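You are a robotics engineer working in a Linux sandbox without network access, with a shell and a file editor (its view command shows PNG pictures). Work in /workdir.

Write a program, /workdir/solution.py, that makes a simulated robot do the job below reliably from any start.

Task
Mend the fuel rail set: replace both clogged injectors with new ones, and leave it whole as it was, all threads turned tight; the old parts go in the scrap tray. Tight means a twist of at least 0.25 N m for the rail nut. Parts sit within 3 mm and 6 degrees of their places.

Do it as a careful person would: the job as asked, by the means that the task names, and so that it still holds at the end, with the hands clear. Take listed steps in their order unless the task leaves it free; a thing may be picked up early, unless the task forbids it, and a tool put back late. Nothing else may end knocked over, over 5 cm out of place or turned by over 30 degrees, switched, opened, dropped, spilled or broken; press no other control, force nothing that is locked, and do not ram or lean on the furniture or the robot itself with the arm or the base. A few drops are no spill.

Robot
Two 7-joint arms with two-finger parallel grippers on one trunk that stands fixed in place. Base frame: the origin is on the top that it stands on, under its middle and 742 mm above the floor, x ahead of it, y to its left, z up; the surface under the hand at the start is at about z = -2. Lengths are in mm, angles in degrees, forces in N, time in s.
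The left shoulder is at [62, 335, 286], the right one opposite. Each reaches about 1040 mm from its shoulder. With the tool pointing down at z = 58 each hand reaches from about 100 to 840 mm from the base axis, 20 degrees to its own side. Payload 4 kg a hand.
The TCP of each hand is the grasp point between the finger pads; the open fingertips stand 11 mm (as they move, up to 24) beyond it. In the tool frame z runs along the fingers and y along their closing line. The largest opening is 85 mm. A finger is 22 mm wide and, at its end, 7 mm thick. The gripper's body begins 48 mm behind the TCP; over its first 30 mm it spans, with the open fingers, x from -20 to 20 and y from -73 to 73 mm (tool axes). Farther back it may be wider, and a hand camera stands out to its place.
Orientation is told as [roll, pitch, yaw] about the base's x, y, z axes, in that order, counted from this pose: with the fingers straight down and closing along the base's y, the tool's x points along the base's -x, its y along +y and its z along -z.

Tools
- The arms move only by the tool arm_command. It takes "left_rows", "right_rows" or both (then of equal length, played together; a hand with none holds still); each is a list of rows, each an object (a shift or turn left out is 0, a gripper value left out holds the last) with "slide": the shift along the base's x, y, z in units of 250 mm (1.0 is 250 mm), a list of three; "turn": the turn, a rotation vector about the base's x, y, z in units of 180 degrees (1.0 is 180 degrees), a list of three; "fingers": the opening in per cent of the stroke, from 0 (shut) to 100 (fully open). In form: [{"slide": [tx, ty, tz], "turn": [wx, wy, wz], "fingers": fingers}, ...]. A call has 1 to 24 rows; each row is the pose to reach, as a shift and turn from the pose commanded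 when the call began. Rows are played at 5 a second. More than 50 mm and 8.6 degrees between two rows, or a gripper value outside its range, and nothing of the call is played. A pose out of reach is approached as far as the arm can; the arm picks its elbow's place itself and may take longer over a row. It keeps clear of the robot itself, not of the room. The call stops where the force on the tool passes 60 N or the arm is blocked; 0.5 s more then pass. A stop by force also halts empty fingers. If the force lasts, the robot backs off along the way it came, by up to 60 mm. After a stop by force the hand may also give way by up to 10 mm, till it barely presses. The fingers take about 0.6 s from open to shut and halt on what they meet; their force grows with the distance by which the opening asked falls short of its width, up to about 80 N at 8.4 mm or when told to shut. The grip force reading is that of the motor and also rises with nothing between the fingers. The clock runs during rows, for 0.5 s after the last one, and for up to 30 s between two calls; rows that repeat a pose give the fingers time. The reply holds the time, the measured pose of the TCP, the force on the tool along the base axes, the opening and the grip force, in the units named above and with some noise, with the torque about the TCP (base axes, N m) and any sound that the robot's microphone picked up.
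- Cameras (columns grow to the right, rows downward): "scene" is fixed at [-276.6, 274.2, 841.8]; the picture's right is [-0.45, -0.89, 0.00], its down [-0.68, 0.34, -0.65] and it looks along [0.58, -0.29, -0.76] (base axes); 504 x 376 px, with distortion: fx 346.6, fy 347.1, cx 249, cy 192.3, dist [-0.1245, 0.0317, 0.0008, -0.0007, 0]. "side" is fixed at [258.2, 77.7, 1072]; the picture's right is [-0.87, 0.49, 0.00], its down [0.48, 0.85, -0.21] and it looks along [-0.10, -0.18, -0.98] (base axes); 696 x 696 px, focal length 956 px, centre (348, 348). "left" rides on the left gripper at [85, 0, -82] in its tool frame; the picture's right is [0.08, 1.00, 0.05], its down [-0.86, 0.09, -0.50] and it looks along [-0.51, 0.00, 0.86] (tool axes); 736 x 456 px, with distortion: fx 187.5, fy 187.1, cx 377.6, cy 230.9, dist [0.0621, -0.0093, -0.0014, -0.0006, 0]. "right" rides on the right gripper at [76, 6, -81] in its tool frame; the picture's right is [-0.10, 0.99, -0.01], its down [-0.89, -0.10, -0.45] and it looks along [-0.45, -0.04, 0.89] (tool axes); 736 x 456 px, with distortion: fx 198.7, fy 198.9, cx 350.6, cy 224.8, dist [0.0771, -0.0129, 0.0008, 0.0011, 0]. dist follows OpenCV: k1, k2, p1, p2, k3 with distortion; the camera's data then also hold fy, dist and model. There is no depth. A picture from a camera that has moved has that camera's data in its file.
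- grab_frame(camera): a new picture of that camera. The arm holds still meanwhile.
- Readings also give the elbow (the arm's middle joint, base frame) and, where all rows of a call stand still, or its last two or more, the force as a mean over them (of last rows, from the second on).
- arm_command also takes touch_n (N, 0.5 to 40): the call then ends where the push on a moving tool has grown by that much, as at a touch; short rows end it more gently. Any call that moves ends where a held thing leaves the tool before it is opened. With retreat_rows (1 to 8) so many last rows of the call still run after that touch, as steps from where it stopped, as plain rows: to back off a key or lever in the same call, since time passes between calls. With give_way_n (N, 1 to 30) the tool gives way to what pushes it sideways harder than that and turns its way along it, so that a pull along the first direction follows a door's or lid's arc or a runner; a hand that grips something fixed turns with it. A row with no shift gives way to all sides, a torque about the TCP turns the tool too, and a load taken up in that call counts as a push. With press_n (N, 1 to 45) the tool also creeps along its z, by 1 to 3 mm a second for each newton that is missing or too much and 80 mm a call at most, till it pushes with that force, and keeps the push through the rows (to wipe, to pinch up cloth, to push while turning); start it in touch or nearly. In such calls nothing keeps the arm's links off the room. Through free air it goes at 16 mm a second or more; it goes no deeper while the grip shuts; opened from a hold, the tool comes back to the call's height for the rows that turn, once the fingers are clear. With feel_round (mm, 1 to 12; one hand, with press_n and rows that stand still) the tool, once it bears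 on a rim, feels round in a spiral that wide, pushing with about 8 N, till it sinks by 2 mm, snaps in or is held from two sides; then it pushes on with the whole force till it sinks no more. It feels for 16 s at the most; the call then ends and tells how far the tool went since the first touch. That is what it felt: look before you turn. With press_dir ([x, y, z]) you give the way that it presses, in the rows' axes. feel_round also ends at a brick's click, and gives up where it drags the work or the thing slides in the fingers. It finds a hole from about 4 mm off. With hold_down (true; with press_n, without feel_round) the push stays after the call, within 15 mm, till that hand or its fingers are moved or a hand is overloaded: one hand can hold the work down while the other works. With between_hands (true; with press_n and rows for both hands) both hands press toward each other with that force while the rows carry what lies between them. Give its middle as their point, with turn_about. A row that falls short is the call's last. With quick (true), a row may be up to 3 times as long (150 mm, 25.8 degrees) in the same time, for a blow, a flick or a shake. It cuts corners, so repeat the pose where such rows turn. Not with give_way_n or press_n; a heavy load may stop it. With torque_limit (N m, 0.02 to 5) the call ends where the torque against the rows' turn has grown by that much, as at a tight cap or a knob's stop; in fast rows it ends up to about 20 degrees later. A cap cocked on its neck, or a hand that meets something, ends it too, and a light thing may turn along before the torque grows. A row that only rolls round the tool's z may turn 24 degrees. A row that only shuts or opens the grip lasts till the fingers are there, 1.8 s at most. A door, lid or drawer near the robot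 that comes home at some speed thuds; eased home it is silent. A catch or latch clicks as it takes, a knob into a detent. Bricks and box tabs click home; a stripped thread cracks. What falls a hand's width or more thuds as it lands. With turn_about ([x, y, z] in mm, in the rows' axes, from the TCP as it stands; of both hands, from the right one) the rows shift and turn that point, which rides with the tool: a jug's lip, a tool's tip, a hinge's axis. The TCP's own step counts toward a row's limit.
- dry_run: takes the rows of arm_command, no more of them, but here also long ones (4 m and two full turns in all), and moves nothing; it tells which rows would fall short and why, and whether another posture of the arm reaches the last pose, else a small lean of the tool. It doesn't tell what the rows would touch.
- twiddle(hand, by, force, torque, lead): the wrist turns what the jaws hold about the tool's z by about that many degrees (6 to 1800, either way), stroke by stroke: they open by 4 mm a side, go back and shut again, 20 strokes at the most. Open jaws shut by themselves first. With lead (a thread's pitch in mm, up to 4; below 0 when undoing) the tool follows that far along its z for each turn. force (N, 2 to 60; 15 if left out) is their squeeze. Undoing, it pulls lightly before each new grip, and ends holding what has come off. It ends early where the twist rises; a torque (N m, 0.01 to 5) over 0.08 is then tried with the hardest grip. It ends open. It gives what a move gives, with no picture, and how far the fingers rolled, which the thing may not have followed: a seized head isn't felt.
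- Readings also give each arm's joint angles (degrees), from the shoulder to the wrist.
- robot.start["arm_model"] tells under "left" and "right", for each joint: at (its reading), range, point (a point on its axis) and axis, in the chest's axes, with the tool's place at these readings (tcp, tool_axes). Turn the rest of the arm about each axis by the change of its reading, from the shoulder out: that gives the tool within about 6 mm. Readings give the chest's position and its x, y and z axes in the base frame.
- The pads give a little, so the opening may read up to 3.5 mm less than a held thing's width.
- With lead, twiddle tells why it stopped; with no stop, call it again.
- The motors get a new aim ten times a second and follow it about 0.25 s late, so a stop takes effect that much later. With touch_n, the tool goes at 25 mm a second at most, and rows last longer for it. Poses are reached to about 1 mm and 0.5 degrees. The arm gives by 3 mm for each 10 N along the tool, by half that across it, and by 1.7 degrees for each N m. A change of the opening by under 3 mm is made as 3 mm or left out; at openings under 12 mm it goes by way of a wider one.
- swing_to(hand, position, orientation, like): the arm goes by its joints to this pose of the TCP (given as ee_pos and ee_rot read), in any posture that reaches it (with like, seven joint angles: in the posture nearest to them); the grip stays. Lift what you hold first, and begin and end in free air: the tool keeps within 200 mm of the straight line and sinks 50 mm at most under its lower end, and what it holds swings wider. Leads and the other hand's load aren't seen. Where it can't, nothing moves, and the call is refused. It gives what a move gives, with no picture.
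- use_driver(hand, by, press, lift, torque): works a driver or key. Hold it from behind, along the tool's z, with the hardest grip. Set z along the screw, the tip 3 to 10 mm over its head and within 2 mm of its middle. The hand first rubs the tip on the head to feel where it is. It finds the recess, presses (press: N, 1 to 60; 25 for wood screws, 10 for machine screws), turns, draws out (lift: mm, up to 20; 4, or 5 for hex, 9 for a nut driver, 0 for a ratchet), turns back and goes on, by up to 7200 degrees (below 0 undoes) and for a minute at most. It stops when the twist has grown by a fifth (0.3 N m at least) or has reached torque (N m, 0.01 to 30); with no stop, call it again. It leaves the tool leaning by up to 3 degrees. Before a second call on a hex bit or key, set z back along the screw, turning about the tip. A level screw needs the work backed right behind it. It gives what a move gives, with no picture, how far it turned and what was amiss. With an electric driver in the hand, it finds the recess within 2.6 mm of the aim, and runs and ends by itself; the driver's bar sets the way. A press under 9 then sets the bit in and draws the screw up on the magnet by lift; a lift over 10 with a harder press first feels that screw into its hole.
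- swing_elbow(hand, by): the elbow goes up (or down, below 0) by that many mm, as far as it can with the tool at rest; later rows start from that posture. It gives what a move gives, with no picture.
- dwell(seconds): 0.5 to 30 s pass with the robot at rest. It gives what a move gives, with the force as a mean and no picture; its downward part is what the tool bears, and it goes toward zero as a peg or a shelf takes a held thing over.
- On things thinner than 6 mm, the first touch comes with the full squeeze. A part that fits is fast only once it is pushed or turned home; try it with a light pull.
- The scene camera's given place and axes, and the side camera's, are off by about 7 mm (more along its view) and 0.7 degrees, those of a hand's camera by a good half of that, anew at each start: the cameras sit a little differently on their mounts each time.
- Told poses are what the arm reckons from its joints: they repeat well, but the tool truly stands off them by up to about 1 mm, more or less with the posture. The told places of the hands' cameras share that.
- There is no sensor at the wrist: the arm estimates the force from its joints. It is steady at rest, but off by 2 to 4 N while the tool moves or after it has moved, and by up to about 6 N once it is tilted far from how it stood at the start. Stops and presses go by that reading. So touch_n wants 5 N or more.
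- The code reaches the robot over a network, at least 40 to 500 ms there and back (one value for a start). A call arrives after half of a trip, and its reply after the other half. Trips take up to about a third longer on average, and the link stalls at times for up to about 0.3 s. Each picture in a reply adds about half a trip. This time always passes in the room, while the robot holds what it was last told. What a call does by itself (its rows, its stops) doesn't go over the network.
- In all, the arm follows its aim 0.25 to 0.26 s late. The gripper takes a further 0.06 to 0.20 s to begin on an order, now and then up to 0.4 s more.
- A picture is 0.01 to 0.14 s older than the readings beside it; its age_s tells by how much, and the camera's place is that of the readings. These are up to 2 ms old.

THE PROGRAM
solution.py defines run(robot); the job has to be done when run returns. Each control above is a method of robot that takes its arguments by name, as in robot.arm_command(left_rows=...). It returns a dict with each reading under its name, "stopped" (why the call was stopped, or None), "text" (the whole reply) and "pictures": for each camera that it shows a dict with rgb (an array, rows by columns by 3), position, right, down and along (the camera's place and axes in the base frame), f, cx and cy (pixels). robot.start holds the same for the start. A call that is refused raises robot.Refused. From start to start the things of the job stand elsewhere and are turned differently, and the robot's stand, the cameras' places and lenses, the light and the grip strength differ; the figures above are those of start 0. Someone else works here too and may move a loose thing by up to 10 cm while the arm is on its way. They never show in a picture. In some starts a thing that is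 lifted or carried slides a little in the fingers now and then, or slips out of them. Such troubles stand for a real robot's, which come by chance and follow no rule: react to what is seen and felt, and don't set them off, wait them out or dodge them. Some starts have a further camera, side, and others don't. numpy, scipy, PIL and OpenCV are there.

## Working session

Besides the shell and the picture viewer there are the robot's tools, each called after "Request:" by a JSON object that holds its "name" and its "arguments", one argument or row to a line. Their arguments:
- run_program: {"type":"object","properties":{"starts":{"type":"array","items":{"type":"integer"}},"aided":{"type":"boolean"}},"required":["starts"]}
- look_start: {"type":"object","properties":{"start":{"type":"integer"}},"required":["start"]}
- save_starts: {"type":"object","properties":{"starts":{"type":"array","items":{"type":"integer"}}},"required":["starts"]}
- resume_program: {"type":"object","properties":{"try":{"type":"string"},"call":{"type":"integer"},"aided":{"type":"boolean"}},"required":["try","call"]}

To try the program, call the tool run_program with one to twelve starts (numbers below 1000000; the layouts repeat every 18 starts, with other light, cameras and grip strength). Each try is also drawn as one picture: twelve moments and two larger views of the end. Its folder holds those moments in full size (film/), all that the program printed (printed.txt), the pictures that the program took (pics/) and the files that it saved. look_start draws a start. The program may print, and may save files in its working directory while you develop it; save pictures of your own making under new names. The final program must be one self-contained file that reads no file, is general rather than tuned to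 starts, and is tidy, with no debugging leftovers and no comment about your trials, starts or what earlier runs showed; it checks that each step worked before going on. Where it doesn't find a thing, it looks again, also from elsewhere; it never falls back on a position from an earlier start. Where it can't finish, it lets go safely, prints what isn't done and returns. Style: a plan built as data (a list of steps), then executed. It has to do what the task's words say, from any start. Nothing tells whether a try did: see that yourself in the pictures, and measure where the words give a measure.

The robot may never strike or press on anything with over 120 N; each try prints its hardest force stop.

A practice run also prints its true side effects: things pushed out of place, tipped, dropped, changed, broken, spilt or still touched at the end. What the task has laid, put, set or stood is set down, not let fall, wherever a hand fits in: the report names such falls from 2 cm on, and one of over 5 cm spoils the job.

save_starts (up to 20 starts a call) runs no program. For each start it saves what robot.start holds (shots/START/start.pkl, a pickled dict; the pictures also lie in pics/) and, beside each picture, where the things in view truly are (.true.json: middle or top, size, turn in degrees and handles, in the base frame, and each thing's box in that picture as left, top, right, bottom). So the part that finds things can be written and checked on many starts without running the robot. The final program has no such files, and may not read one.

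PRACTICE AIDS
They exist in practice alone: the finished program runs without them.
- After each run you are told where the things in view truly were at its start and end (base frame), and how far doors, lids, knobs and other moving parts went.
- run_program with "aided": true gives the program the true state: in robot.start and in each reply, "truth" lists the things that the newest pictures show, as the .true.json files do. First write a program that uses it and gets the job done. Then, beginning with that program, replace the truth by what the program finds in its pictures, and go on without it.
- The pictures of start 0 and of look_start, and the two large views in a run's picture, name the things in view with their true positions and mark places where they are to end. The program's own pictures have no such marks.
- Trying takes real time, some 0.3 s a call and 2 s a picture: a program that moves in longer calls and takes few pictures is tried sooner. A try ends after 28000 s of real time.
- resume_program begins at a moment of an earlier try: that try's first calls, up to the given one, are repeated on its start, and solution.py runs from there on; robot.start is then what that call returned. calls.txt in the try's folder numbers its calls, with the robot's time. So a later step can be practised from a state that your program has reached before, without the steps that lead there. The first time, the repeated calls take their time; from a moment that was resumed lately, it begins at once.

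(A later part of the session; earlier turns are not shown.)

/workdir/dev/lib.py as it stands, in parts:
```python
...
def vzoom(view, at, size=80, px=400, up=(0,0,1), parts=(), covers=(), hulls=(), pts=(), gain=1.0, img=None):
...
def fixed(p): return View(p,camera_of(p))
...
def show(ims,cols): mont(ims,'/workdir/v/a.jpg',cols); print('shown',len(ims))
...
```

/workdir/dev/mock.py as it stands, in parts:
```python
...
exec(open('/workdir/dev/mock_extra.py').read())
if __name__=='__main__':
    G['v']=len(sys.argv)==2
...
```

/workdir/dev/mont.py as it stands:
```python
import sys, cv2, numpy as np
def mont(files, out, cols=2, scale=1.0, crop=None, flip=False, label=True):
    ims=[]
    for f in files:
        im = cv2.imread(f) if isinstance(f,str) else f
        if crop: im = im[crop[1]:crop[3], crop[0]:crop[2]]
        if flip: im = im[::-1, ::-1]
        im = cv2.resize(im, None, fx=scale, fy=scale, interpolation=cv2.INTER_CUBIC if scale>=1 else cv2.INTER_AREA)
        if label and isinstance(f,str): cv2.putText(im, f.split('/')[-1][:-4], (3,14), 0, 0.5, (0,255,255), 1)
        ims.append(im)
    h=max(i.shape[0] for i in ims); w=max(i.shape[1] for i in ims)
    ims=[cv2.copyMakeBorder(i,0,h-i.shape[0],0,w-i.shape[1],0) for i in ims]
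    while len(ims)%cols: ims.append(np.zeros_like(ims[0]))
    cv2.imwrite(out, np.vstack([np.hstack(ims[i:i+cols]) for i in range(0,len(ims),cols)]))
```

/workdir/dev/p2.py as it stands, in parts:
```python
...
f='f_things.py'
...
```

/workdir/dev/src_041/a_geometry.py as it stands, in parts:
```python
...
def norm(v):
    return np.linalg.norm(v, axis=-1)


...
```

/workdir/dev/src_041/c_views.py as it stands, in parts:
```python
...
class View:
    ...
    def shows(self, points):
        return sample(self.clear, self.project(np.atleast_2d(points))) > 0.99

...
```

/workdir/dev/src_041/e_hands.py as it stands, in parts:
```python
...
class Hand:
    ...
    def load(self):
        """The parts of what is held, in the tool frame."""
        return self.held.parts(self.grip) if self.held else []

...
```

View /workdir/runs/041_start144/film.png

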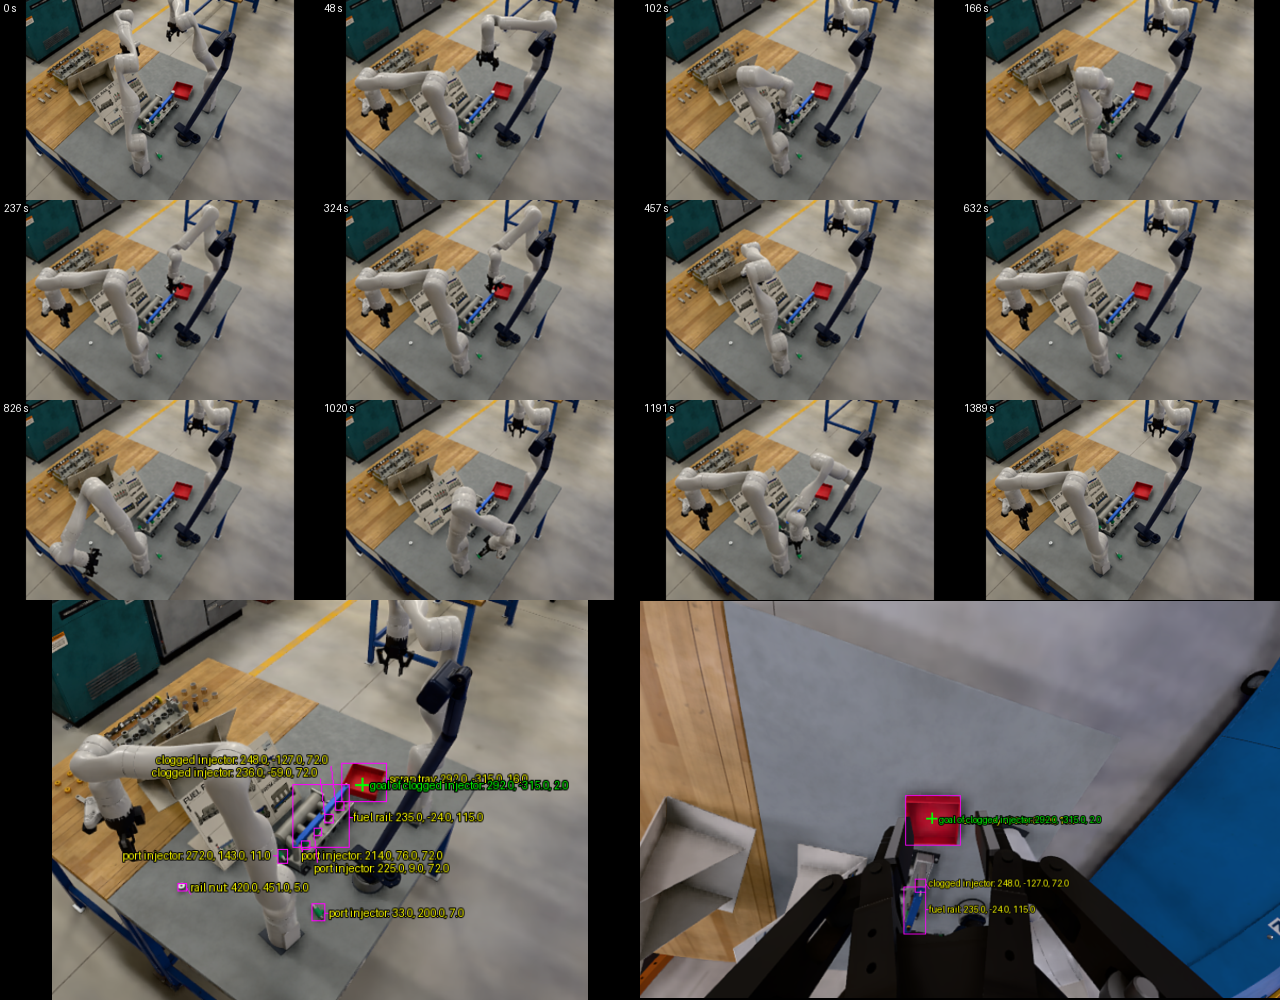

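```bash
cd /workdir/runs/041_start144; ls; ls pics | wc -l; ls pics | grep png | tr '\n' ' '; wc -l calls.txt; sed -n 1,5p calls.txt | cut -c1-300; cat /workdir/dev/lib.py
```

```text
calls.txt
film
film.png
pics
printed.txt
solution.py
244
000_left.png 000_right.png 000_scene.png 000_side.png 010_left.png 015_left.png 020_left.png 028_right.png 033_right.png 038_right.png 045_left.png 048_left.png 052_left.png 101_left.png 106_left.png 118_right.png 121_right.png 124_right.png 182_right.png 194_right.png 199_right.png 202_right.png 206_right.png 209_right.png 214_right.png 217_right.png 220_right.png 223_right.png 228_right.png 231_right.png 234_right.png 237_right.png 242_right.png 245_right.png 249_right.png 257_left.png 260_left.png 263_left.png 266_left.png 269_left.png 285_left.png 293_left.png 306_left.png 311_left.png 316_left.png 319_left.png 322_left.png 331_right.png 335_right.png 338_right.png 342_right.png 349_left.png 353_left.png 359_right.png 363_right.png 366_right.png 369_right.png 372_right.png 375_right.png 378_right.png 382_right.png 385_right.png 390_right.png 396_left.png 399_left.png 402_left.png 408_left.png 411_left.png 423_left.png 427_left.png 431_left.png 436_left.png 440_left.png 443_left.png 446_left.png 455_right.png 459_right.png 462_right.png 466_right.png 470_right.png 474_right.png 477_right.png 481_right.png 485_right.png 488_right.png 491_right.png 495_right.png 503_left.png 506_left.png 509_left.png 514_left.png 521_right.png 524_right.png 532_right.png 554_left.png 563_left.png 566_left.png 571_left.png 574_left.png 579_left.png 582_left.png 585_left.png 588_left.png 592_left.png 596_left.png 599_left.png 602_left.png 605_left.png 610_left.png 613_left.png 616_left.png 620_left.png 630_right.png 643_left.png 648_left.png 662_left.png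 665_left.png 674_right.png 679_right.png 688_left.png 691_left.png 701_right.png 651 calls.txt
1 1.2 s arm_command
2 1.4 s dry_run
3 6.4 s arm_command
4 8.9 s swing_to
5 9.1 s dry_run
import glob as _g
for _f in sorted(_g.glob('/workdir/dev/src/[a-y]*.py')): exec(compile(open(_f).read(),_f,'exec'))
np.set_printoptions(precision=2,suppress=True,linewidth=200)
from mont import mont
def vzoom(view, at, size=80, px=400, up=(0,0,1), parts=(), covers=(), hulls=(), pts=(), gain=1.0, img=None):
    at=np.asarray(at,float); eye=view.camera.at; v=at-eye; D=norm(v); v=v/D
    r=unit(np.cross(v,up)); d=np.cross(v,r); g=(np.arange(px)-px/2+.5)/px*size
    uv=view.project(at+g[None,:,None]*r+g[:,None,None]*d).astype(np.float32)
    src=np.clip(view.rgb[...,::-1]*gain,0,255).astype(np.uint8) if img is None else img
    im=cv2.remap(src,uv[...,0],uv[...,1],cv2.INTER_CUBIC)
    def pp(P):
        c=(np.asarray(P,float)-eye)@np.array([r,d,v]).T; return c[:,:2]/np.maximum(c[:,2:],1)*D/size*px+px/2-.5
    if len(parts):
        w,n=outline(view,parts,covers)
        for p in pp(w@np.vstack(parts)): cv2.circle(im,tuple((p*16).astype(int)),12,(0,0,255),-1,cv2.LINE_AA,4)
    for h in hulls: cv2.polylines(im,[cv2.convexHull((pp(h)*16).astype(np.int32))],True,(0,255,255),1,cv2.LINE_AA,4)
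    if len(pts):
        for p in pp(pts): cv2.circle(im,tuple((p*16).astype(int)),24,(255,0,255),-1,cv2.LINE_AA,4)
    return im
def fixed(p): return View(p,camera_of(p))
import pickle
def loadview(f, corr=None):
    d=pickle.load(open(f,'rb')); p=dict(d['pic']); p['rgb']=cv2.imdecode(p['rgb'],1)
    v=View(p,camera_of(p)@(corr or Pose(*d['corr']))); v.mount=Pose(*d['mount']); v.tool=camera_of(p)@v.mount.inverse(); v=v.without([v.tool(x) for x in gripper_parts(d['gap'])])
    v.d=d; v.pic=p; v.tag=d['tag']; v.hand=d['hand']; v.gap=d['gap']; v.file=f
    return v
def views(run): return [loadview(f) for f in sorted(_g.glob(f'/workdir/runs/{run}/v*.pkl'))]
def rtruth(run): return pickle.load(open(f'/workdir/runs/{run}/truth.pkl','rb'))
def vortho(v,z=0,x=(-150,750),y=(-800,800),mm=3,img=None):
    P=np.stack(np.broadcast_arrays(np.arange(x[1],x[0],-mm)[:,None],np.arange(y[1],y[0],-mm)[None],z),-1).astype(float); uv=v.project(P).astype(np.float32)
    src=np.clip(v.rgb[...,::-1]*v.clear[...,None],0,255).astype(np.uint8) if img is None else img
    return cv2.remap(src,uv[...,0],uv[...,1],cv2.INTER_LINEAR)
def bgr(v): return np.clip(v.rgb[...,::-1],0,255).astype(np.uint8)
SURV=['015_start2']+['016_start%d'%i for i in (0,3,7,9,13,16)]

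def armparts(v):
    out=[]
    for n in ('left','right'):
        h=Hand.__new__(Hand); h.name=n; h.side=1 if n=='left' else -1; h.shoulder=SHOULDER*(1,h.side,1); h.readings=v.d['readings']; h.held=None
        out+=h.parts() if n!=v.hand else h.arm_parts()
    return out
def survey(r,tags=('start','rest','inner','front')): return [v.without(armparts(v)+STAND_PARTS) for v in views(r) if v.tag in tags]
def tfix(r):
    T=rtruth(r); N=sorted([np.array(t['centre']) for t in T if t['name']=='rail nut'],key=lambda p:-p[1]); s=norm((N[1]-N[0])[:2])/316
    rail=[t for t in T if t['name']=='fuel rail'][0]
    return upright([*((N[0]+N[1])/2)[:2],rail['centre'][2]-123*s],heading(N[1]-N[0])),s
def seatedparts(F,s): return [p for x in SEATS for p in (F@upright(np.array([x,0,SEAT_HEIGHT])*s)).place(INJECTOR_BODY,s)]
def flat(v,P,a,b,ra,rb,s,k=8,step=5,gain=1.3):
    A=np.arange(ra[0]*k,ra[1]*k)/k; B=np.arange(rb[1]*k,rb[0]*k,-1)/k
    uv=v.project(P(s*(A[None,:,None]*np.array(a)+B[:,None,None]*np.array(b)))).astype(np.float32)
    im=cv2.remap(np.clip(v.rgb[...,::-1]*gain,0,255).astype(np.uint8),uv[...,0],uv[...,1],cv2.INTER_CUBIC); g=im.copy()
    for i,x in enumerate(A):
        if x%step==0: cv2.line(g,(i,0),(i,len(B)),(0,255,255),1)
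    for i,x in enumerate(B):
        if x%step==0: cv2.line(g,(0,i),(len(A),i),(0,255,255),1)
    im=cv2.addWeighted(im,.85,g,.15,0)
    for i,x in enumerate(A):
        if x%(2*step)==0: cv2.putText(im,str(int(x)),(i+1,10),0,.35,(0,0,255))
    for i,x in enumerate(B):
        if x%(2*step)==0: cv2.putText(im,str(int(x)),(1,i-1),0,.35,(0,0,255))
    return im
def V(run,n): return loadview(f'/workdir/runs/{run}/v{n:03d}.pkl')
def meta(run): return [(int(f[-7:-4]),pickle.load(open(f,'rb'))) for f in sorted(_g.glob(f'/workdir/runs/{run}/v*.pkl'))]
def runs(p): return [f.split('/')[-1] for f in sorted(_g.glob(f'/workdir/runs/{p}_start*'))]
def sel(p,who='',tag=''): return [V(r,n) for r in runs(p) for n,d in meta(r) if who in d['who'] and tag in (d['tag'] or '')]
def held(v): return v.tool@Pose(*v.d['held'][v.hand][1])
def scale(v): return v.d['bench'][1]
def frame(v): return Pose(*v.d['bench'][0])
def label(im,v,t=''): cv2.putText(im,v.file.split('/')[-2].replace('_start',' s')+' '+v.file[-7:-4]+' '+t,(3,13),0,.45,(0,255,255)); return im
def near(v,p,kind=''): return min((t for t in v.d['truth'] if 'centre' in t and kind in t['name']),key=lambda t:norm(p-t['centre']),default=None)
def show(ims,cols): mont(ims,'/workdir/v/a.jpg',cols); print('shown',len(ims))
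def bench_of(r):
    import os
    f='/tmp/bench_%s.pkl'%r
    if not os.path.exists(f): pickle.dump(Bench([v.without(armparts(v)+STAND_PARTS) for v in (V(r,n) for n in range(1,9))]),open(f,'wb'))
    return pickle.load(open(f,'rb'))
def sync(b,d):
    b.frame=Pose(*d['bench'][0]); b.scale=d['bench'][1]
    for t,(_,p),l in zip(b.things,d['bench'][2],d.get('lost') or [0]*9): t.pose=Pose(*p); t.scale=b.scale; t.lost=l
def pairs(r,kind='nut'):
    M=meta(r); skip=False
    for (n,d),(m,e) in zip(M,M[1:]):
        if skip: skip=False; continue
        if kind in (d['tag'] or '') and 'look_at' in d['who'].split('<') and 'look_at' in e['who'].split('<') and e['truth']:
            skip=True; vs=[V(r,n),V(r,m)]; table=frame(vs[0]).at[2]
            class T: pass
            sg=[]
            for v in vs: t=T(); t.camera=v.tool; sg.append((t,v.tool.backed(-100).at))
            place=crossing(sg); far=norm(place-vs[0].tool.at)>200
            if angle_between(vs[0].tool.axes[:,2],vs[1].tool.axes[:,2])<5:
                t=vs[0].tool; place=t.at+t.axes[:,2]*(table+10-t.at[2])/t.axes[2,2]; far=norm(place-t.at)>200
            yield n,[v.without(armparts(v)) for v in vs],place,far,e
def worker_at(r,n):
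    from truth import start
    class Rb:
        class Refused(Exception): pass
        def dry_run(s,**k): return dict(text='every row is in reach')
    b=bench_of(r); v=V(r,n); sync(b,v.d); rb=Rb(); rb.start=start(0); w=Worker(rb); w.bench=b; w.hands[0].readings.update(v.d['readings'])
    for h in w.hands:
        h.aim=h.pose
        if h.name==v.hand: h.mount=v.mount
    return w
```

```bash
cd /workdir/dev; ls /workdir/runs/041_start144/pics | head -12; cat /workdir/runs/041_start144/pics/199_right.json; sed -n 172,205p /workdir/runs/041_start144/calls.txt | tr '\n' ';'
cat > t64.py <<'EOF'
from lib import *
import json,sys
def PV(run,name):
    j=json.load(open(f'/workdir/runs/{run}/pics/{name}.json')); j['rgb']=cv2.imread(f'/workdir/runs/{run}/pics/{name}.png')[...,::-1]
    v=fixed(j); v.name=name; return v
def allpv(run): return [PV(run,f.split('/')[-1][:-4]) for f in sorted(_g.glob(f'/workdir/runs/{run}/pics/*.png'))]
if __name__=='__main__':
    P=np.array([315,-148,10.]); ims=[]
    for v in allpv('041_start144'):
        if int(v.name[:3])>=182 and v.shows(P)[0] and norm(v.camera.at-P)<420:
            im=vzoom(v,P,160,260,up=(1,0,0),gain=1.6); cv2.putText(im,v.name+str((v.camera.at-P).round()),(3,13),0,.4,(0,255,255)); ims.append(im)
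    show(ims[:30],6)
EOF
python3 t64.py
```

```text
000_left.json
000_left.png
000_right.json
000_right.png
000_scene.json
000_scene.png
000_side.json
000_side.png
010_left.json
010_left.png
015_left.json
015_left.png
{"position": [341.1, -250.8, 302.2], "right": [0.8918, 0.4496, 0.0501], "down": [0.3688, -0.7865, 0.4953], "along": [0.2622, -0.4233, -0.8672], "f": 233.4, "cx": 358.4, "cy": 228.7, "fy": 234.4, "dist": [0.0386, -0.0133, -0.001, -0.0015, 0], "model": "radial", "age_s": 0.048}172 377.6 s grab_frame;173 379.1 s dry_run;174 381.9 s arm_command;175 382.0 s grab_frame;176 382.4 s dry_run;177 387.9 s arm_command;178 388.9 s arm_command;179 388.9 s grab_frame;180 390.4 s dry_run;181 393.0 s arm_command;182 393.1 s grab_frame;183 393.6 s dry_run;184 398.6 s arm_command;185 398.7 s grab_frame;186 400.2 s dry_run;187 402.4 s arm_command;188 402.5 s grab_frame;189 402.9 s dry_run;190 408.5 s arm_command;191 411.3 s arm_command;192 411.4 s grab_frame;193 413.1 s dry_run;194 416.9 s arm_command;195 417.1 s grab_frame;196 417.4 s dry_run;197 420.0 s arm_command;198 420.1 s grab_frame;199 421.7 s dry_run;200 424.9 s arm_command;201 425.0 s grab_frame;202 425.5 s dry_run;203 430.9 s arm_command;204 431.9 s arm_command;205 432.0 s grab_frame;Traceback (most recent call last):
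  File "/workdir/dev/t64.py", line 9, in <module>
    for v in allpv('041_start144'):
             ~~~~~^^^^^^^^^^^^^^^^
  File "/workdir/dev/t64.py", line 6, in allpv
    def allpv(run): return [PV(run,f.split('/')[-1][:-4]) for f in sorted(_g.glob(f'/workdir/runs/{run}/pics/*.png'))]
                                                                          ^^
NameError: name '_g' is not defined
```

```bash
cd /workdir/dev; sed -i 's/import json,sys/import json,sys,glob as _g/' t64.py; python3 t64.py
```

```text
shown 30
```

View /workdir/v/a.jpg

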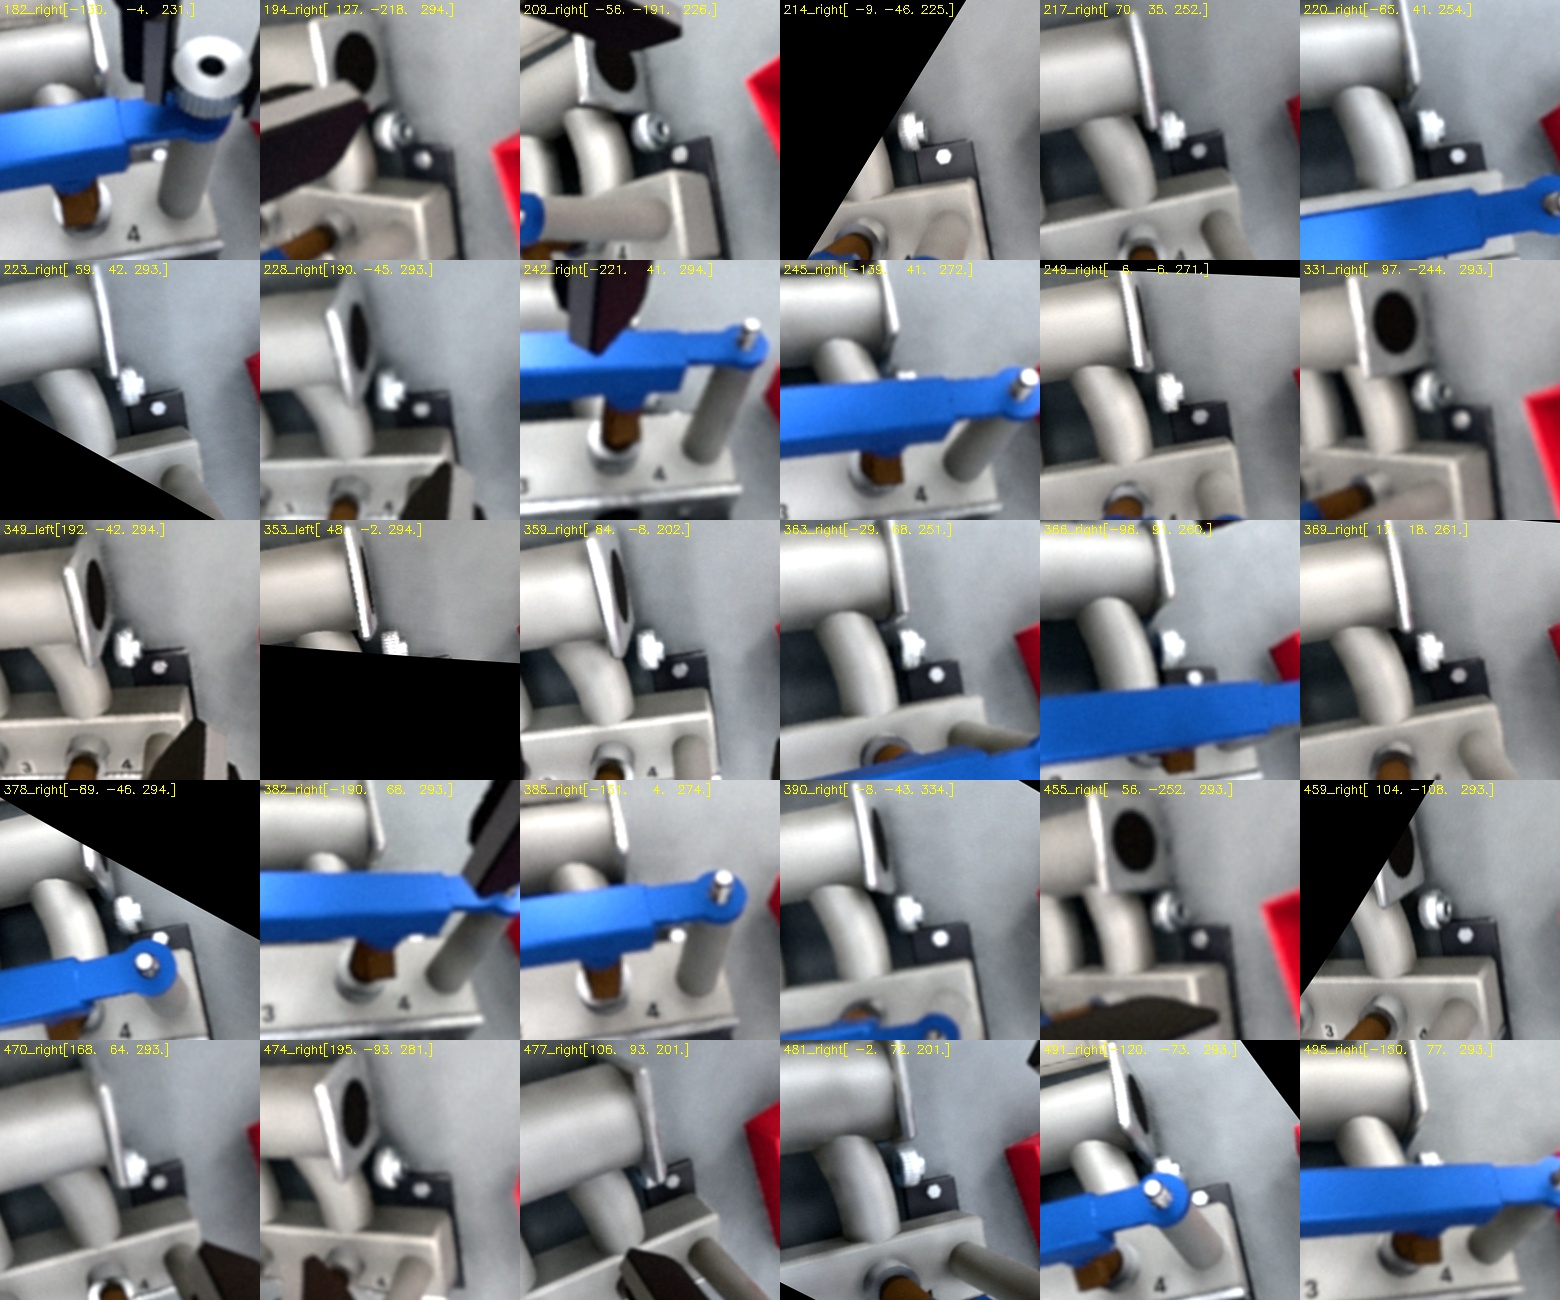

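```bash
sed -n 520,577p /workdir/solution.py; sed -n 967,1200p /workdir/solution.py
```

```text
        both, either = both + np.sum(seen & (drawn[counted] > 0)), either + np.sum(seen | (drawn[counted] > 0))
    return both / either


# ---------------------------------------------------------------- the parts' shapes

# The manifold's frame: on the table between the studs, x along the row, y toward the plenum.
SEATS, STUDS = (-108, -36, 36, 108), (-158, 158)
SEAT_HEIGHT, RAIL_HEIGHT, NUT_HEIGHT, STUD_TOP = 45.4, 100.0, 131.0, 143.0
MANIFOLD = ([box((-176, 176), (-25, 25), (0, 42)), rod((-130, 103, 38), (125, 103, 38), 27),
             box((124, 130), (75, 131), (0, 68))]
            + [rod((x, 0, 43), (x, 0, 58), 14) for x in SEATS]
            + [rod((x, 26, 24), (x, 84, 40), 15) for x in SEATS]
            + [part + (x, 0, 0) for x in STUDS for part in (
                box((-20, 20), (-50, 50), (0, 4)), box((-6, 6), (-45, 45), (4, 8)),
                rod((0, 0, 43), (0, 0, 126), 10), rod((0, 0, 126), (0, 0, STUD_TOP), 3))])

# The rail, from the middle of its cups' rims.
RAIL_TUBE = np.vstack([box((-129, 129), (-11, 11), (13, 29)), box((-129, 129), (-9, 9), (31,))])
RAIL_EARS = [part for x in STUDS for part in (box((0.81 * x, x), (-7.8, 7.8), (26, 31)),
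                                              lathe((26, 11), (31, 11)) + (x, 0, 0))]
RAIL_CUPS = [lathe((0, 10.3), (13, 10.3)) + (x, 0, 0) for x in SEATS]
RAIL_VALVE = [lathe((31, 6.5), (35.5, 6.5), sides=6), lathe((35.5, 4.7), (45.5, 4.7))]
RAIL = [RAIL_TUBE, *RAIL_EARS, *RAIL_CUPS, *RAIL_VALVE]

# A nut, from the boss on its underside. Its faces are told by their rims and holes,
# and by rings that lie in the hole, on the face, inside the rim and outside it.
NUT = lathe((0, 8.7), (3.5, 12.5), (15, 12.5))
NUT_EDGES = {1: [("any", lathe((15, 11.8))), ("dark", lathe((15, 4.1)))],
             -1: [("any", lathe((3.5, 12))), ("dark", lathe((0, 4.1)))]}
NUT_RINGS = {1: lathe((15, 2.5), (15, 8), (15, 10), (15, 14), sides=16),
             -1: lathe((0, 2.5), (0, 6.7), (3.5, 10.5), (3.5, 14.5), sides=16)}

# Points on a nut's side as seen from its x, and points just beside it.
NUT_ARC = np.array([turn(Z * way) @ (12.5, 0, 0) for way in (-59, -31, -10, 10, 31, 59)])
NUT_SIDE = [np.vstack([NUT_ARC + 5.5 * Z, NUT_ARC + 9.5 * Z, NUT_ARC + 13.5 * Z, NUT_ARC[1:-1] / 2 + 1.5 * Z]),
            np.vstack([NUT_ARC + 17.5 * Z, NUT_ARC[::5] + 1.5 * Z, NUT_ARC[1:-1] / 2 - 2.5 * Z,
                       box((0,), (-15, 15), (5.5, 9.5, 13.5))])]

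# An injector, from the tip of its nozzle, with the connector toward -y.
CONNECTOR = Pose(46.0 * Z, turn(X * 23.5))
INJECTOR_BODY = [lathe((23, 9.9), (50.8, 9.9), (54, 7.5)), CONNECTOR(box((-6.9, 6.9), (-19, -6), (-4.4, 4.4)))]
INJECTOR_ENDS = [lathe((0.5, 5), (3, 6.5), (13.5, 6.5)), lathe((13.5, 8.9), (23, 8.9)),
                 lathe((54, 6.4), (61, 6.4), (64, 4.3))]
INJECTOR_RINGS = [lathe((7.8, 6.8)), lathe((59.5, 6.7))]
INJECTOR_SOCKET = [CONNECTOR(box((-5.5, 5.5), (-19.4, -18.4), (-4, 4)))]
INJECTOR = INJECTOR_BODY + INJECTOR_ENDS

# The spares holder, from the table under its middle.
HOLDER = [box((-24, 24), (-59, 59), (0, 4))] + [lathe((4, 14), (21, 14)) + (0, y, 0) for y in (-32, 32)]

TRAY_HEIGHT, TRAY_SIDES = 36.0, (112, 150)

# The leaflet's stand, from the middle of its front edge; x runs from -1 to 1 over its width.
LEAFLET = np.vstack([box((-1, 1), (-8, 215), (0,)), box((-1, 1), (150, 215), (297,))])
LEAFLET_LEAN, LEAFLET_WIDTH = 28.0, 430.0


# ---------------------------------------------------------------- the loose things

WORK_AREA = (-80, 760), (-680, 680)
FAINT_MATCH, GOOD_MATCH = 0.3, 0.55
FIXED = 1e-3


@dataclass(eq=False)
class Grasp:
    """A way to take a thing. `laying` are the tool's axes for setting it down again, unless it then points down.

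    Held by its "top" a thing can be mounted, by its "side" handed over; if the hold is "awkward", only set down.
    """
    tool: Pose
    width: float
    hold: str = "top"
    cost: float = 0.0
    laying: np.ndarray = None


def above_table(tool, width, table):
    """A tool pose, drawn back as far as the opened fingertips need to clear the table."""
    lowest = tool(box((-11, 11), (-width / 2 - 13, width / 2 + 13), (fingertip(width),)))[:, 2].min()
    return tool.backed(max(0, table + 1.5 - lowest) / max(-tool.axes[2, 2], 0.1))


@dataclass(eq=False)
class Thing:
    """A loose part with its pose as last seen or left. `home` is where `taker` took it off the set."""
    pose: Pose
    scale: float
    mounted: bool = True
    lost: bool = False
    home: Pose = None
    taker: Hand = None

    slides, sure_outlines = (FIXED, 3, FIXED, FIXED), 2

    def parts(self, pose=None):
        return (pose or self.pose).place(self.shape, self.scale)

    def middle(self, pose=None):
        return (pose or self.pose)(self.middle_height * self.scale * Z)

    def centred(self, middle, axes):
        """The pose with these axes in which its middle is at a point."""
        return Pose(middle, axes).backed(self.middle_height * self.scale)

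    def nudged(self, pose, change):
        """A pose shifted and turned about the thing's middle, in its own axes."""
        pose = Pose(self.middle(pose), pose.axes).nudged(change)
        return self.centred(pose.at, pose.axes)

    def top_grasp(self, facing, pose=None, lean=0):
        """The grasp along the thing's own z, or leaning off it, with the camera toward this heading in its frame."""
        width = self.top_width * self.scale
        tips = from_above((self.tip_height * self.scale + abs(lean) / 12) * Z, facing).nudged((0, 0, 0, 0, lean, 0))
        tool = (pose or self.pose) @ tips.backed(fingertip(width))
        return Grasp(tool, width, cost=abs(lean) / 6, laying=tool.axes if lean else None)

    def grasps(self, table):
        if self.pose.axes[2, 2] > 0.7:
            return [self.top_grasp(facing) for facing in self.facings]
        return self.lying_grasps(table)

    def homes(self):
        """The poses in which it may go back on the set."""
        return [self.home]

    def find(self, views, near, reach, table):
        """The pose round a place in which it matches the views best, and how well, from 0 to 1."""
        fits = [fit for fit in self.fits(views, near, reach, table) if -8 < self.middle(fit[0])[2] - table < 175]
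        return max(fits, key=lambda fit: fit[1], default=(self.pose, 0.0))

    def seen_at(self, pose):
        """Takes a sighting, unless it only confirms where a hand has left the thing, which is known more exactly."""
        if self.lost or norm(np.vstack(self.parts(pose)) - np.vstack(self.parts())).max() > self.sight_error:
            self.pose, self.lost = pose, False

    def fit_in_hand(self, views, grip):
        """Refines the thing's pose in a hand from views that are given in the tool frame."""
        pivot = upright((fingertip(self.top_width) - 4) * Z)
        spreads, count, offsets = (*self.slides, 0.3, FIXED), self.sure_outlines, (0,)
        if len(views) > 1:
            spreads, count, offsets = (2, 2, 5, self.slides[3], 0.3, 3), None, (0, -4, 4)

        def slid(x):
            return pivot.nudged((x[0], 0, x[1], x[5], x[2], 0)) @ pivot.inverse() @ grip @ upright(ORIGIN, x[3])

        fits = []
        for aside, sunk, tilt in itertools.product(offsets, (0, 3.5, 7), offsets):
            start = (aside, sunk, 0, 0, 0, 2 * tilt)
            x, shares = align(views, lambda x: self.outlines(slid(x + start).moved(x[4] * Y))[:count], spreads)
            fits.append((shares.mean() - norm(start) / 200, x + start))
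        return slid(max(fits, key=lambda fit: fit[0])[1])


def nut_outlines(pose, scale, face=1):
    return [(tint, [pose(edge * scale)], []) for tint, edge in NUT_EDGES[face]]


def dark_spots(view):
    """The pixels in the middle of small dark spots, the darkest first."""
    light = np.log(view.tint("light") + 10)
    depth = np.max([cv2.GaussianBlur(light, (0, 0), 2 * size) - cv2.GaussianBlur(light, (0, 0), size)
                    for size in (1, 1.8, 3.2, 5)], axis=0)
    peaks = (depth == cv2.dilate(depth, np.ones((9, 9)))) & (depth > 0.08) & (view.clear > 0)
    return np.argwhere(peaks)[np.argsort(-depth[peaks]), ::-1]


def knurling(views, places):
    """For each place, how many times more speckled all views are there than on the empty table round it."""
    ratios, (disc, ring) = [], lathe(*((0, radius) for radius in (3, 6, 9, 18, 21, 24)), sides=12).reshape(2, 3, 12, 3)
    for view in views:
        speckle = np.sqrt(cv2.cornerMinEigenVal(np.log(view.tint("light") + 10), 3).clip(0))
        inner = sample(speckle * view.clear, view.project(places[:, None, None] + disc)).mean(1)
        outer = sample(np.where(view.empty, speckle, 1), view.project(places[:, None, None] + ring)).max(1)
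        ratio = np.percentile(inner, 25, axis=1) / (np.percentile(outer, 30, axis=1) + 0.004)
        ratios.append(ratio * sample(view.empty, view.project(places)))
    return np.min(ratios, axis=0)


class Nut(Thing):
    name, shape, facings = "nut", [NUT], dict.fromkeys(range(0, 360, 20), 0)
    middle_height, tip_height, top_width, sight_error = 7.5, 2.5, 24.6, 3.5
    twist = 0.0

    def homes(self):
        return [upright(self.home.at, yaw) for yaw in self.facings]

    def outlines(self, pose):
        return nut_outlines(pose, self.scale)

    def likeness(self, views, middles, axes):
        """For each place, how much the views show a nut there: a dark hole in an even face with a sharp rim."""
        total = np.zeros(len(middles))
        for view, (side, rings) in itertools.product(views, NUT_RINGS.items()):
            facing = unit(view.camera.at - middles) @ axes[:, 2] * side > 0.25
            pixels = view.project(middles[facing, None] + self.centred(ORIGIN, axes)(rings * self.scale))
            hole, face, inner, outer = np.split(np.log(sample(view.tint("light"), pixels) + 10), 4, axis=1)
            rim = np.minimum(abs(inner - outer), 0.5).mean(1)
            depth = np.minimum(np.median(face, axis=1) - hole.mean(1), 0.6)
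            total[facing] += (rim + depth - 2 * face.std(1)).clip(0) * (sample(view.clear, pixels) > 0.99).all(1)
        return total

    def lying_flat(self, views, middle):
        """Its pose round this middle. With its boss up, the rim lies lower than the hole, and the face is uneven."""
        def hole(x):
            return [("dark", [top + x + lathe((0, 4.1)) * self.scale], [])]

        def rim(x):
            return [("any", [top + lathe((-1.75 - x[0], 11.9)) * self.scale], [])]

        half = self.middle_height * self.scale * Z
        top = middle + half
        top = top + align(views, hole, (2, 2, 2), (4, 3, 2))[0]
        step = 1.75 + align(views, rim, (4,), (2.5, 2.5, 2.5))[0][0]
        fan = np.multiply.outer(np.linspace(6.5, 10, 8) * self.scale, [turn(Z * way) @ X for way in range(-50, 51, 10)])
        lights = [sample(view.tint("light"), view.project(upright(top, heading(view.camera.at - top))(fan)))
                  for view in views]
        unevenness = np.ptp(np.log(np.add(lights, 10)), axis=1).mean(1).min()
        return self.centred(top - half, DOWN if step + 15 * unevenness > 3.2 else np.eye(3))

    def fit_on_edge(self, views, middle):
        """Its pose round this middle in which its bright side stands out most, and how well that matches."""
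        def placed(middle, yaw, up=Z):
            return self.centred(middle, axes_from(turn(Z * yaw) @ X, up))

        middles, yaws = middle + box(range(-10, 11), range(-10, 11), (-2, 0, 2)), range(0, 360, 6)
        contrasts = np.zeros((len(yaws), len(middles)))
        for view in views:
            light = np.log(view.tint("light") + 10)
            light += 0.3 * cv2.morphologyEx(light, cv2.MORPH_GRADIENT, np.ones((3, 3)))
            for row, yaw in zip(contrasts, yaws):
                on, off = (sample(light, view.project(middles[:, None] + points))
                           for points in placed(ORIGIN, yaw, view.camera.at - middle).place(NUT_SIDE, self.scale))
                row += (on.mean(1) - off.mean(1) - 0.6 * (on.std(1) + off.std(1))) / len(views)
        way, place = np.unravel_index(contrasts.argmax(), contrasts.shape)
        speckle = knurling(views, middles[place] + box((-4, 0, 4), (-4, 0, 4), (0,))).max()
        return placed(middles[place], yaws[way]), min(speckle / 5, 0.54 + contrasts.max() / 4)

    def fit(self, views, pose):
        if abs(pose.axes[2, 2]) < 0.5:
            return self.fit_on_edge(views, self.middle(pose))
        face = 1 if pose.axes[2, 2] > 0 else -1
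        x, shares = align(views, lambda x: nut_outlines(pose.moved(x), self.scale, face), (2, 2, 2), (4, 3, 2.5, 2.5))
        return pose.moved(x), shares.mean()

    def proven_fit(self, views, pose):
        """A fit as lying flat that counts as far as each view shows a nut's face there."""
        pose, match = self.fit(views, pose if self.mounted else self.lying_flat(views, self.middle(pose)))
        likeness = [self.likeness([view], self.middle(pose)[None], pose.axes) for view in views]
        return pose, match * np.clip(2 * np.array(likeness), 0, 1).mean()

    def fits(self, views, near, reach, table):
        """Fits close by, wherever a hole may be seen, and on its edge at the most speckled spot."""
        holes, half = [dark_spots(view)[:150] for view in views], self.middle_height * self.scale
        flat = np.vstack([view.hit(spots, table + height) - half * Z for view, spots in zip(views, holes) if len(spots)
                          for height in np.arange(9, 170, 2.5)] + [near])
        flat, guesses = flat[norm((flat - near)[:, :2]) <= reach], []
        close_by = near + box(np.arange(-9, 10), np.arange(-9, 10), np.arange(-10, 11, 2))
        for middles, axes in ((close_by, np.eye(3)), (flat, np.eye(3)), (flat, DOWN)):
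            likeness = self.likeness(views, middles, axes)
            for _ in range(2):
                middle = middles[likeness.argmax()]
                guesses += [self.centred(middle, axes)] * bool(likeness.max() > 0.2)
                likeness[norm(middles - middle) < 20] = 0
        spots = Chart.around((*near[:2], table + 12), reach + 1, 4).points.reshape(-1, 3)
        on_edge = self.fit_on_edge(views, spots[knurling(views, spots).argmax()])
        return [self.proven_fit(views, pose) for pose in guesses] + [on_edge]

    def grasps(self, table):
        """One that is not upright is rolled that way as it is set down; from a cramped place it is only taken out."""
        axis, width = self.pose.axes[:, 2], self.top_width * self.scale
        face = round(axis[2] * 0.75)
        grasps, roll = (super().grasps(table), 0) if face > 0 else ([], 72 if face else 48)
        ways = range(0, 360, 20) if face else [heading(axis)]
        leans = -24, -12, 0, 12, 24, 32, 40
        for way, (facing, least, most), lean in itertools.product(ways, ((0, -40, 32), (180, -32, 40)), leans):
            ahead, across = turn(Z * way).T[:2]
            tool = from_above(self.middle() - ahead * lean / 6, way + facing).turned(across * lean)
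            tool = above_table(tool.backed(fingertip(width) - 6), width, table)
            if roll and least + roll <= lean <= most:
                rolled = tool.turned(across * -roll)
                grasps.append(Grasp(tool, width, "awkward", max(lean, roll - lean) / 30, rolled.axes))
            grasps += [Grasp(tool @ upright((aside, 0, -3)), width, "awkward", 8 + abs(aside) / 7, tool.axes)
                       for aside in (-7, 0, 7)]
        return grasps


def rail_outlines(pose, scale, covers=()):
    valve = pose.place(RAIL_VALVE, scale)
    return [("blue", pose.place([RAIL_TUBE, *RAIL_EARS, *RAIL_CUPS], scale), [*valve, *covers]), ("any", valve, [])]
```

```bash
sed -n 1200,1340p /workdir/solution.py; grep -n "def lookalikes" -B45 -A45 /workdir/solution.py
```

```text
def blue_streak(views, height, shortest):
    """The middle and direction of the long blue patch at this height, and its length; None without one."""
    chart = Chart(*WORK_AREA, height, 2.5)
    blue = cv2.dilate(np.uint8(chart.votes(views, lambda view: view.mask("blue")) > 0.55), np.ones((7, 7)))
    for pose, (length, width) in map(rectangle, chart.patches(blue, 16 * shortest)):
        if length > shortest and width < max(70, length / 4.5):
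            return pose, length
    return None


class Rail(Thing):
    name, shape, facings = "rail", RAIL, {0: 0, 180: 0}
    middle_height, tip_height, top_width, sight_error = 22.0, 8.0, 22.0, 5.0

    def outlines(self, pose):
        return rail_outlines(pose, self.scale)

    def overlap(self, views, pose):
        return overlap(views, *self.outlines(pose)[0])

    def fit(self, views, pose):
        """Where it comes out nearly level, on its cups or on its side, it is fitted as level."""
        def refined(pose, turns, *reaches):
            x, shares = align(views, lambda x: self.outlines(self.nudged(pose, x)), (8, 5, 5, *turns), *reaches)
            return self.nudged(pose, x), shares

        pose, shares = refined(pose, (10, 3, 3), (12, 8, 6, 4, 3, 2.5))
        upward = np.round(pose.axes[2] * 0.6)
        if upward.any() and abs(pose.axes[2, 0]) < 0.04 and angle_between(pose.axes[2], upward) < 12:
            level = self.centred(self.middle(pose), turn(np.degrees(np.cross(pose.axes @ upward, Z))) @ pose.axes)
            pose, shares = refined(level, FIXED + 2 * abs(upward))
        return pose, 0.6 * self.overlap(views, pose) + shares @ (0.3, 0.1)

    def fits(self, views, near, reach, table):
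        """Fits from where it was, and from the ends of the blue streak in each view and in all of them together."""
        way, sightings = self.pose.axes[:, 0], []
        for view, streak in ((view, blue_streak([view], near[2], 140)) for view in views):
            if streak:
                pose, length = streak
                way = pose.axes[:, 0] * np.copysign(1, pose.axes[:, 0] @ way)
                sightings.append([(view, pose.at + end * way * length / 2) for end in (-1, 1)])
        guesses = []
        for group in [[ends] for ends in sightings] + [sightings] * (len(sightings) > 1):
            first, last = map(crossing, zip(*group))
            along, spare = unit(last - first), norm(last - first) / 2 - 178 * self.scale
            axes = axes_from(along, Z)[:, (2, 0, 1)]
            guesses += [self.centred((first + last) / 2 + shift * along, axes @ turn(X * roll))
                        for roll in range(0, 360, 90) for shift in (-spare, 0, spare)]
        guesses.sort(key=lambda pose: -self.overlap(views, pose))
        likeliest = max((self.fit(views, pose) for pose in [self.pose] + guesses[:3]), key=lambda fit: fit[1])
        rolled = [self.nudged(likeliest[0], (0, 0, 0, roll, 0, 0)) for roll in (90, 180, 270)]
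        return [likeliest] + [self.fit(views, pose) for pose in rolled]

    def lying_grasps(self, table):
        """Across the tube, between two cups or over one, so that its middle stays free for the other hand."""
        down = self.pose.axes[:, 1] * np.copysign(1, -self.pose.axes[2, 1])
        grasps = []
        for (x, low, cost), end, facing in itertools.product(((36, 0, 0), (72, 13, 0.5)), (-1, 1), (-1, 1)):
            width = (31 - low) * self.scale
            spot = self.pose(np.array([end * x, 0, (31 + low) / 2]) * self.scale)
            tool = Pose(spot, axes_from(down, self.pose.axes[:, 0] * facing))
            grasps.append(Grasp(above_table(tool.backed(fingertip(width) - 8), width, table), width, "side", cost))
        return grasps


@dataclass(eq=False)
class Injector(Thing):
    tint: str = "green"

    name, shape, facings = "injector", INJECTOR, {facing: (wrap(facing + 90) / 60) ** 2 for facing in range(0, 360, 15)}
    middle_height, tip_height, top_width, sight_error = 39.0, 55.0, 12.8, 0.0
    slides, sure_outlines = (FIXED, 3, 5, 10), 1

    def outlines(self, pose):
        body, ends = pose.place(INJECTOR_BODY, self.scale), pose.place(INJECTOR_ENDS, self.scale)
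        return [(self.tint, body, ends + pose.place(INJECTOR_SOCKET, self.scale)), ("any", ends, body),
                ("line", pose.place(INJECTOR_RINGS, self.scale), body + ends)]

    def overlap(self, views, pose=None):
        return overlap(views, *self.outlines(pose or self.pose)[0])

    def fit(self, views, pose):
        """Where it comes out nearly upright, it is taken to stand."""
        x, shares = align(views, lambda x: self.outlines(self.nudged(pose, x)), (4, 4, 4, 5, 5, 20))
        pose = self.nudged(pose, x)
        if angle_between(pose.axes[:, 2], Z) < 5:
            pose = self.centred(self.middle(pose), turn(Z * heading(pose.axes[:, 0])))
        return pose, 0.6 * self.overlap(views, pose) + shares @ (0.2, 0.1, 0.1)

    def best_fits(self, views, guesses, count):
        """Fits from so many of the likeliest guesses that differ clearly."""
        different = []
        for guess in sorted(guesses, key=lambda pose: -self.overlap(views, pose)):
            if len(different) < count and all(norm(guess.way_to(other)[1]) > 35 for other in different):
                different.append(guess)
        return [self.fit(views, guess) for guess in different]

    def rolled_fits(self, views, pose):
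        return self.best_fits(views, [pose @ upright(ORIGIN, roll) for roll in range(0, 360, 15)], 2)

    def fits(self, views, near, reach, table):
        """Fits at the nearest patch of its colour, whichever way it lies or stands there."""
        chart, sightings = Chart.around(near, reach + 30, 1.5), []
        for view in views:
            patches = chart.patches(chart.votes([view], lambda view: view.mask(self.tint)) > 0.5, 150, 2500)
            middles = [patch.mean(0) for patch in patches if norm(patch.mean(0) - near) < reach]
            sightings += [(view, middle) for middle in sorted(middles, key=lambda middle: norm(middle - near))[:1]]
        if not sightings:
            return []
        middle, rests = crossing(sightings), [turn(Y * 90) @ turn(Z * roll) for roll in (10, 170, 270)] + [np.eye(3)]
        turned = [turn(Z * yaw) @ rest for yaw in range(0, 360, 15) for rest in rests]
        fits = self.best_fits(views, [self.centred(middle + 2 * axes[:, 1], axes) for axes in turned], 4)
        likeliest = max(fits, key=lambda fit: fit[1])[0]
        return fits + [fit for end_for_end in (0, 180)
                       for fit in self.rolled_fits(views, self.nudged(likeliest, (0, 0, 0, 0, end_for_end, 0)))]

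    def grasps(self, table):
        """A seated one may also be taken at a lean, which lets an arm get at it from close by."""
        leans = (-9, 9) if self.mounted else ()
        return super().grasps(table) + [self.top_grasp(facing, lean=lean) for facing in self.facings for lean in leans]

    def lying_grasps(self, table):
        """Across the nozzle end or, where that is cramped, elsewhere."""
        axis = self.pose.axes[:, 2]
        across, grasps = unit(np.cross(axis, Z)), []
        down, levelling = np.cross(axis, across), tilted(self.pose.axes, 90) @ self.pose.axes.T
        for (hold, height, width, closing, cost), pitch, lean, facing in itertools.product(
                [("side", 12, 17.8, across, 0), ("side", 17.5, 19.8, across, 0.7),
                 ("awkward", 62, 12.8, across, 0.5), ("awkward", 32, 63.5, axis, 0.5)],
                (0, -13, 13, -26, 26, -39, 39), (0, -9, 9), (-1, 1)):
            along = np.cross(closing, down)
            axes = turn(along * lean) @ turn(closing * pitch) @ axes_from(down, along * facing)
            spot, width = self.pose((height + 0.12 * pitch * (closing is across)) * self.scale * Z), width * self.scale
            tool = above_table(Pose(spot, axes).backed(fingertip(width) - 8), width, table)
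            grasps.append(Grasp(tool, width, hold, cost + (pitch / 30) ** 2 + (lean / 8) ** 2, levelling @ axes))
        return grasps


# ---------------------------------------------------------------- the bench
1516-            raise Trouble("the clogged injectors cannot be told from the good ones")
1517-        return sorted(order[:2])
1518-
1519-    @property
1520-    def table(self):
1521-        return self.frame.at[2]
1522-
1523-    def spot(self, x, height):
1524-        return self.frame @ upright(np.array([x, 0, height]) * self.scale)
1525-
1526-    def fit_to_ear(self, views, number):
1527-        """Takes the set's height from close views of the rail's ear under a nut, and the stud's place from the nut."""
1528-        covers = [part for nut in self.nuts for part in nut.parts()]
1529-
1530-        def shape(x):
1531-            return rail_outlines(self.rail.pose.nudged((0, x[0], x[1], 0, 0, x[2])), self.scale, covers)[:1]
1532-
1533-        rise = align(views, shape, (2, 3, 0.5))[0][1] * Z
1534-        self.frame, self.rail.pose = self.frame.moved(rise), self.rail.pose.moved(rise)
1535-        self.studs[number] = np.array([*self.nuts[number].pose.at[:2], self.spot(0, NUT_HEIGHT).at[2]])
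1536-
1537-    def fit_to_studs(self):
1538-        """Takes the manifold's frame from where the studs were seen to come through the rail's ears."""
1539-        first, second = self.studs
1540-        self.scale = norm(second - first) / (STUDS[1] - STUDS[0])
1541-        self.frame = upright((first + second) / 2 - NUT_HEIGHT * self.scale * Z, heading(second - first))
1542-        self.rail.pose = self.spot(0, RAIL_HEIGHT)
1543-        for injector, x in zip(self.seated, SEATS):
1544-            injector.pose = injector.home = self.spot(x, SEAT_HEIGHT)
1545-        for thing in self.things:
1546-            thing.scale = self.scale
1547-
1548-    def tray_parts(self):
1549-        wall = box((self.tray_half - 6, self.tray_half), (-self.tray_half, self.tray_half), (0, TRAY_HEIGHT + 1))
1550-        return [self.tray.turned(Z * way)(wall) for way in range(0, 360, 90)]
1551-
1552-    def is_in_tray(self, thing):
1553-        return abs(self.tray.local(thing.middle())[:2]).max() < self.tray_half - 8
1554-
1555-    def parts(self, leave_out):
1556-        """All that stands on the table."""
1557-        things = [thing for thing in self.things if thing not in leave_out and not thing.lost]
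1558-        return (self.frame.place(MANIFOLD, self.scale) + [self.leaflet] + self.tray_parts() + self.holder
1559-                + [part for thing in things for part in thing.parts()])
1560-
1561:    def lookalikes(self, thing):
1562-        """The parts that could be taken for a thing."""
1563-        others = [other for other in self.things if other.name == thing.name and other is not thing]
1564-        leaflet_pictures = (3 * self.leaflet + self.leaflet.mean(0)) / 4
1565-        fixtures = self.holder[1:] + [leaflet_pictures] if thing in self.nuts else STAND_PARTS
1566-        return [part for other in others for part in other.parts()] + fixtures
1567-
1568-    def free_room(self, leave_out):
1569-        """A function that tells how far points are from anything that is not bare table."""
1570-        def cells(points):
1571-            return ((points - self.chart.points[0, 0]) / self.chart.step)[..., 1::-1]
1572-
1573-        free = np.pad(np.uint8(self.bare)[1:-1, 1:-1], 1)
1574-        for part in self.parts(leave_out) + STAND_PARTS:
1575-            paint(free, cells(part), 0)
1576-        room = cv2.distanceTransform(free, cv2.DIST_L2, 5) * self.chart.step
1577-        return lambda points: sample(room, cells(points))
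1578-
1579-    def hazard(self, points):
1580-        """How hard it is to fetch what falls at these points: most among the runners and behind them."""
1581-        x, y, height = self.frame.local(points).T
1582-        from_runners = np.hypot((abs(x) - 130).clip(0), (20 - y).clip(0))
1583-        cramped = np.exp(-self.free_room(self.things)(points) / 25)
1584-        return (0.2 + 0.4 * cramped + np.exp(-from_runners / 50)) * (1 + height / 300)
1585-
1586-
1587-# ---------------------------------------------------------------- looking, taking and putting down
1588-
1589-SURVEY = [((280, 130, 380), 75), ((260, 130, 380), -165), ((280, 480, 380), 90)]
1590-WIDER_SURVEY = [((200, 60, 300), 170), ((420, 330, 400), 0), ((150, 560, 300), -10), ((330, 0, 420), 0)]
1591-UNSEEN_SPACE = [box((130, 900), (-450, 450), (-10, 160)), box((380, 900), (-450, 450), (-10, 310))]
1592-CLOSE_LOOKS, FAR_LOOKS = (75, 120, 170, 230), (210, 270, 330)
1593-MEETING_PLACES = np.array([(280, 0, 290), (330, 0, 380), (230, 0, 330), (400, 0, 450),
1594-                           (150, 0, 330), (170, 0, 270), (160, 70, 310), (160, -70, 310)], float)
1595-DETOUR = 5.0
1596-GIVING_HAND = Solid(gripper_parts(20 + PLAY) + WRIST_PARTS)
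1597-
1598-
1599-def cheapest(options, room_of, least, ample=15.0):
1600-    """The choice with the lowest cost among pairs (cost, choice), where a lack of room adds to the cost."""
1601-    lowest, best = np.inf, None
1602-    for cost, choice in sorted(options, key=lambda option: option[0]):
1603-        if cost >= lowest:
1604-            break
1605-        room = room_of(choice)
1606-        cost += 4 * max(0.0, (ample - room) / (ample - least)) ** 2
```

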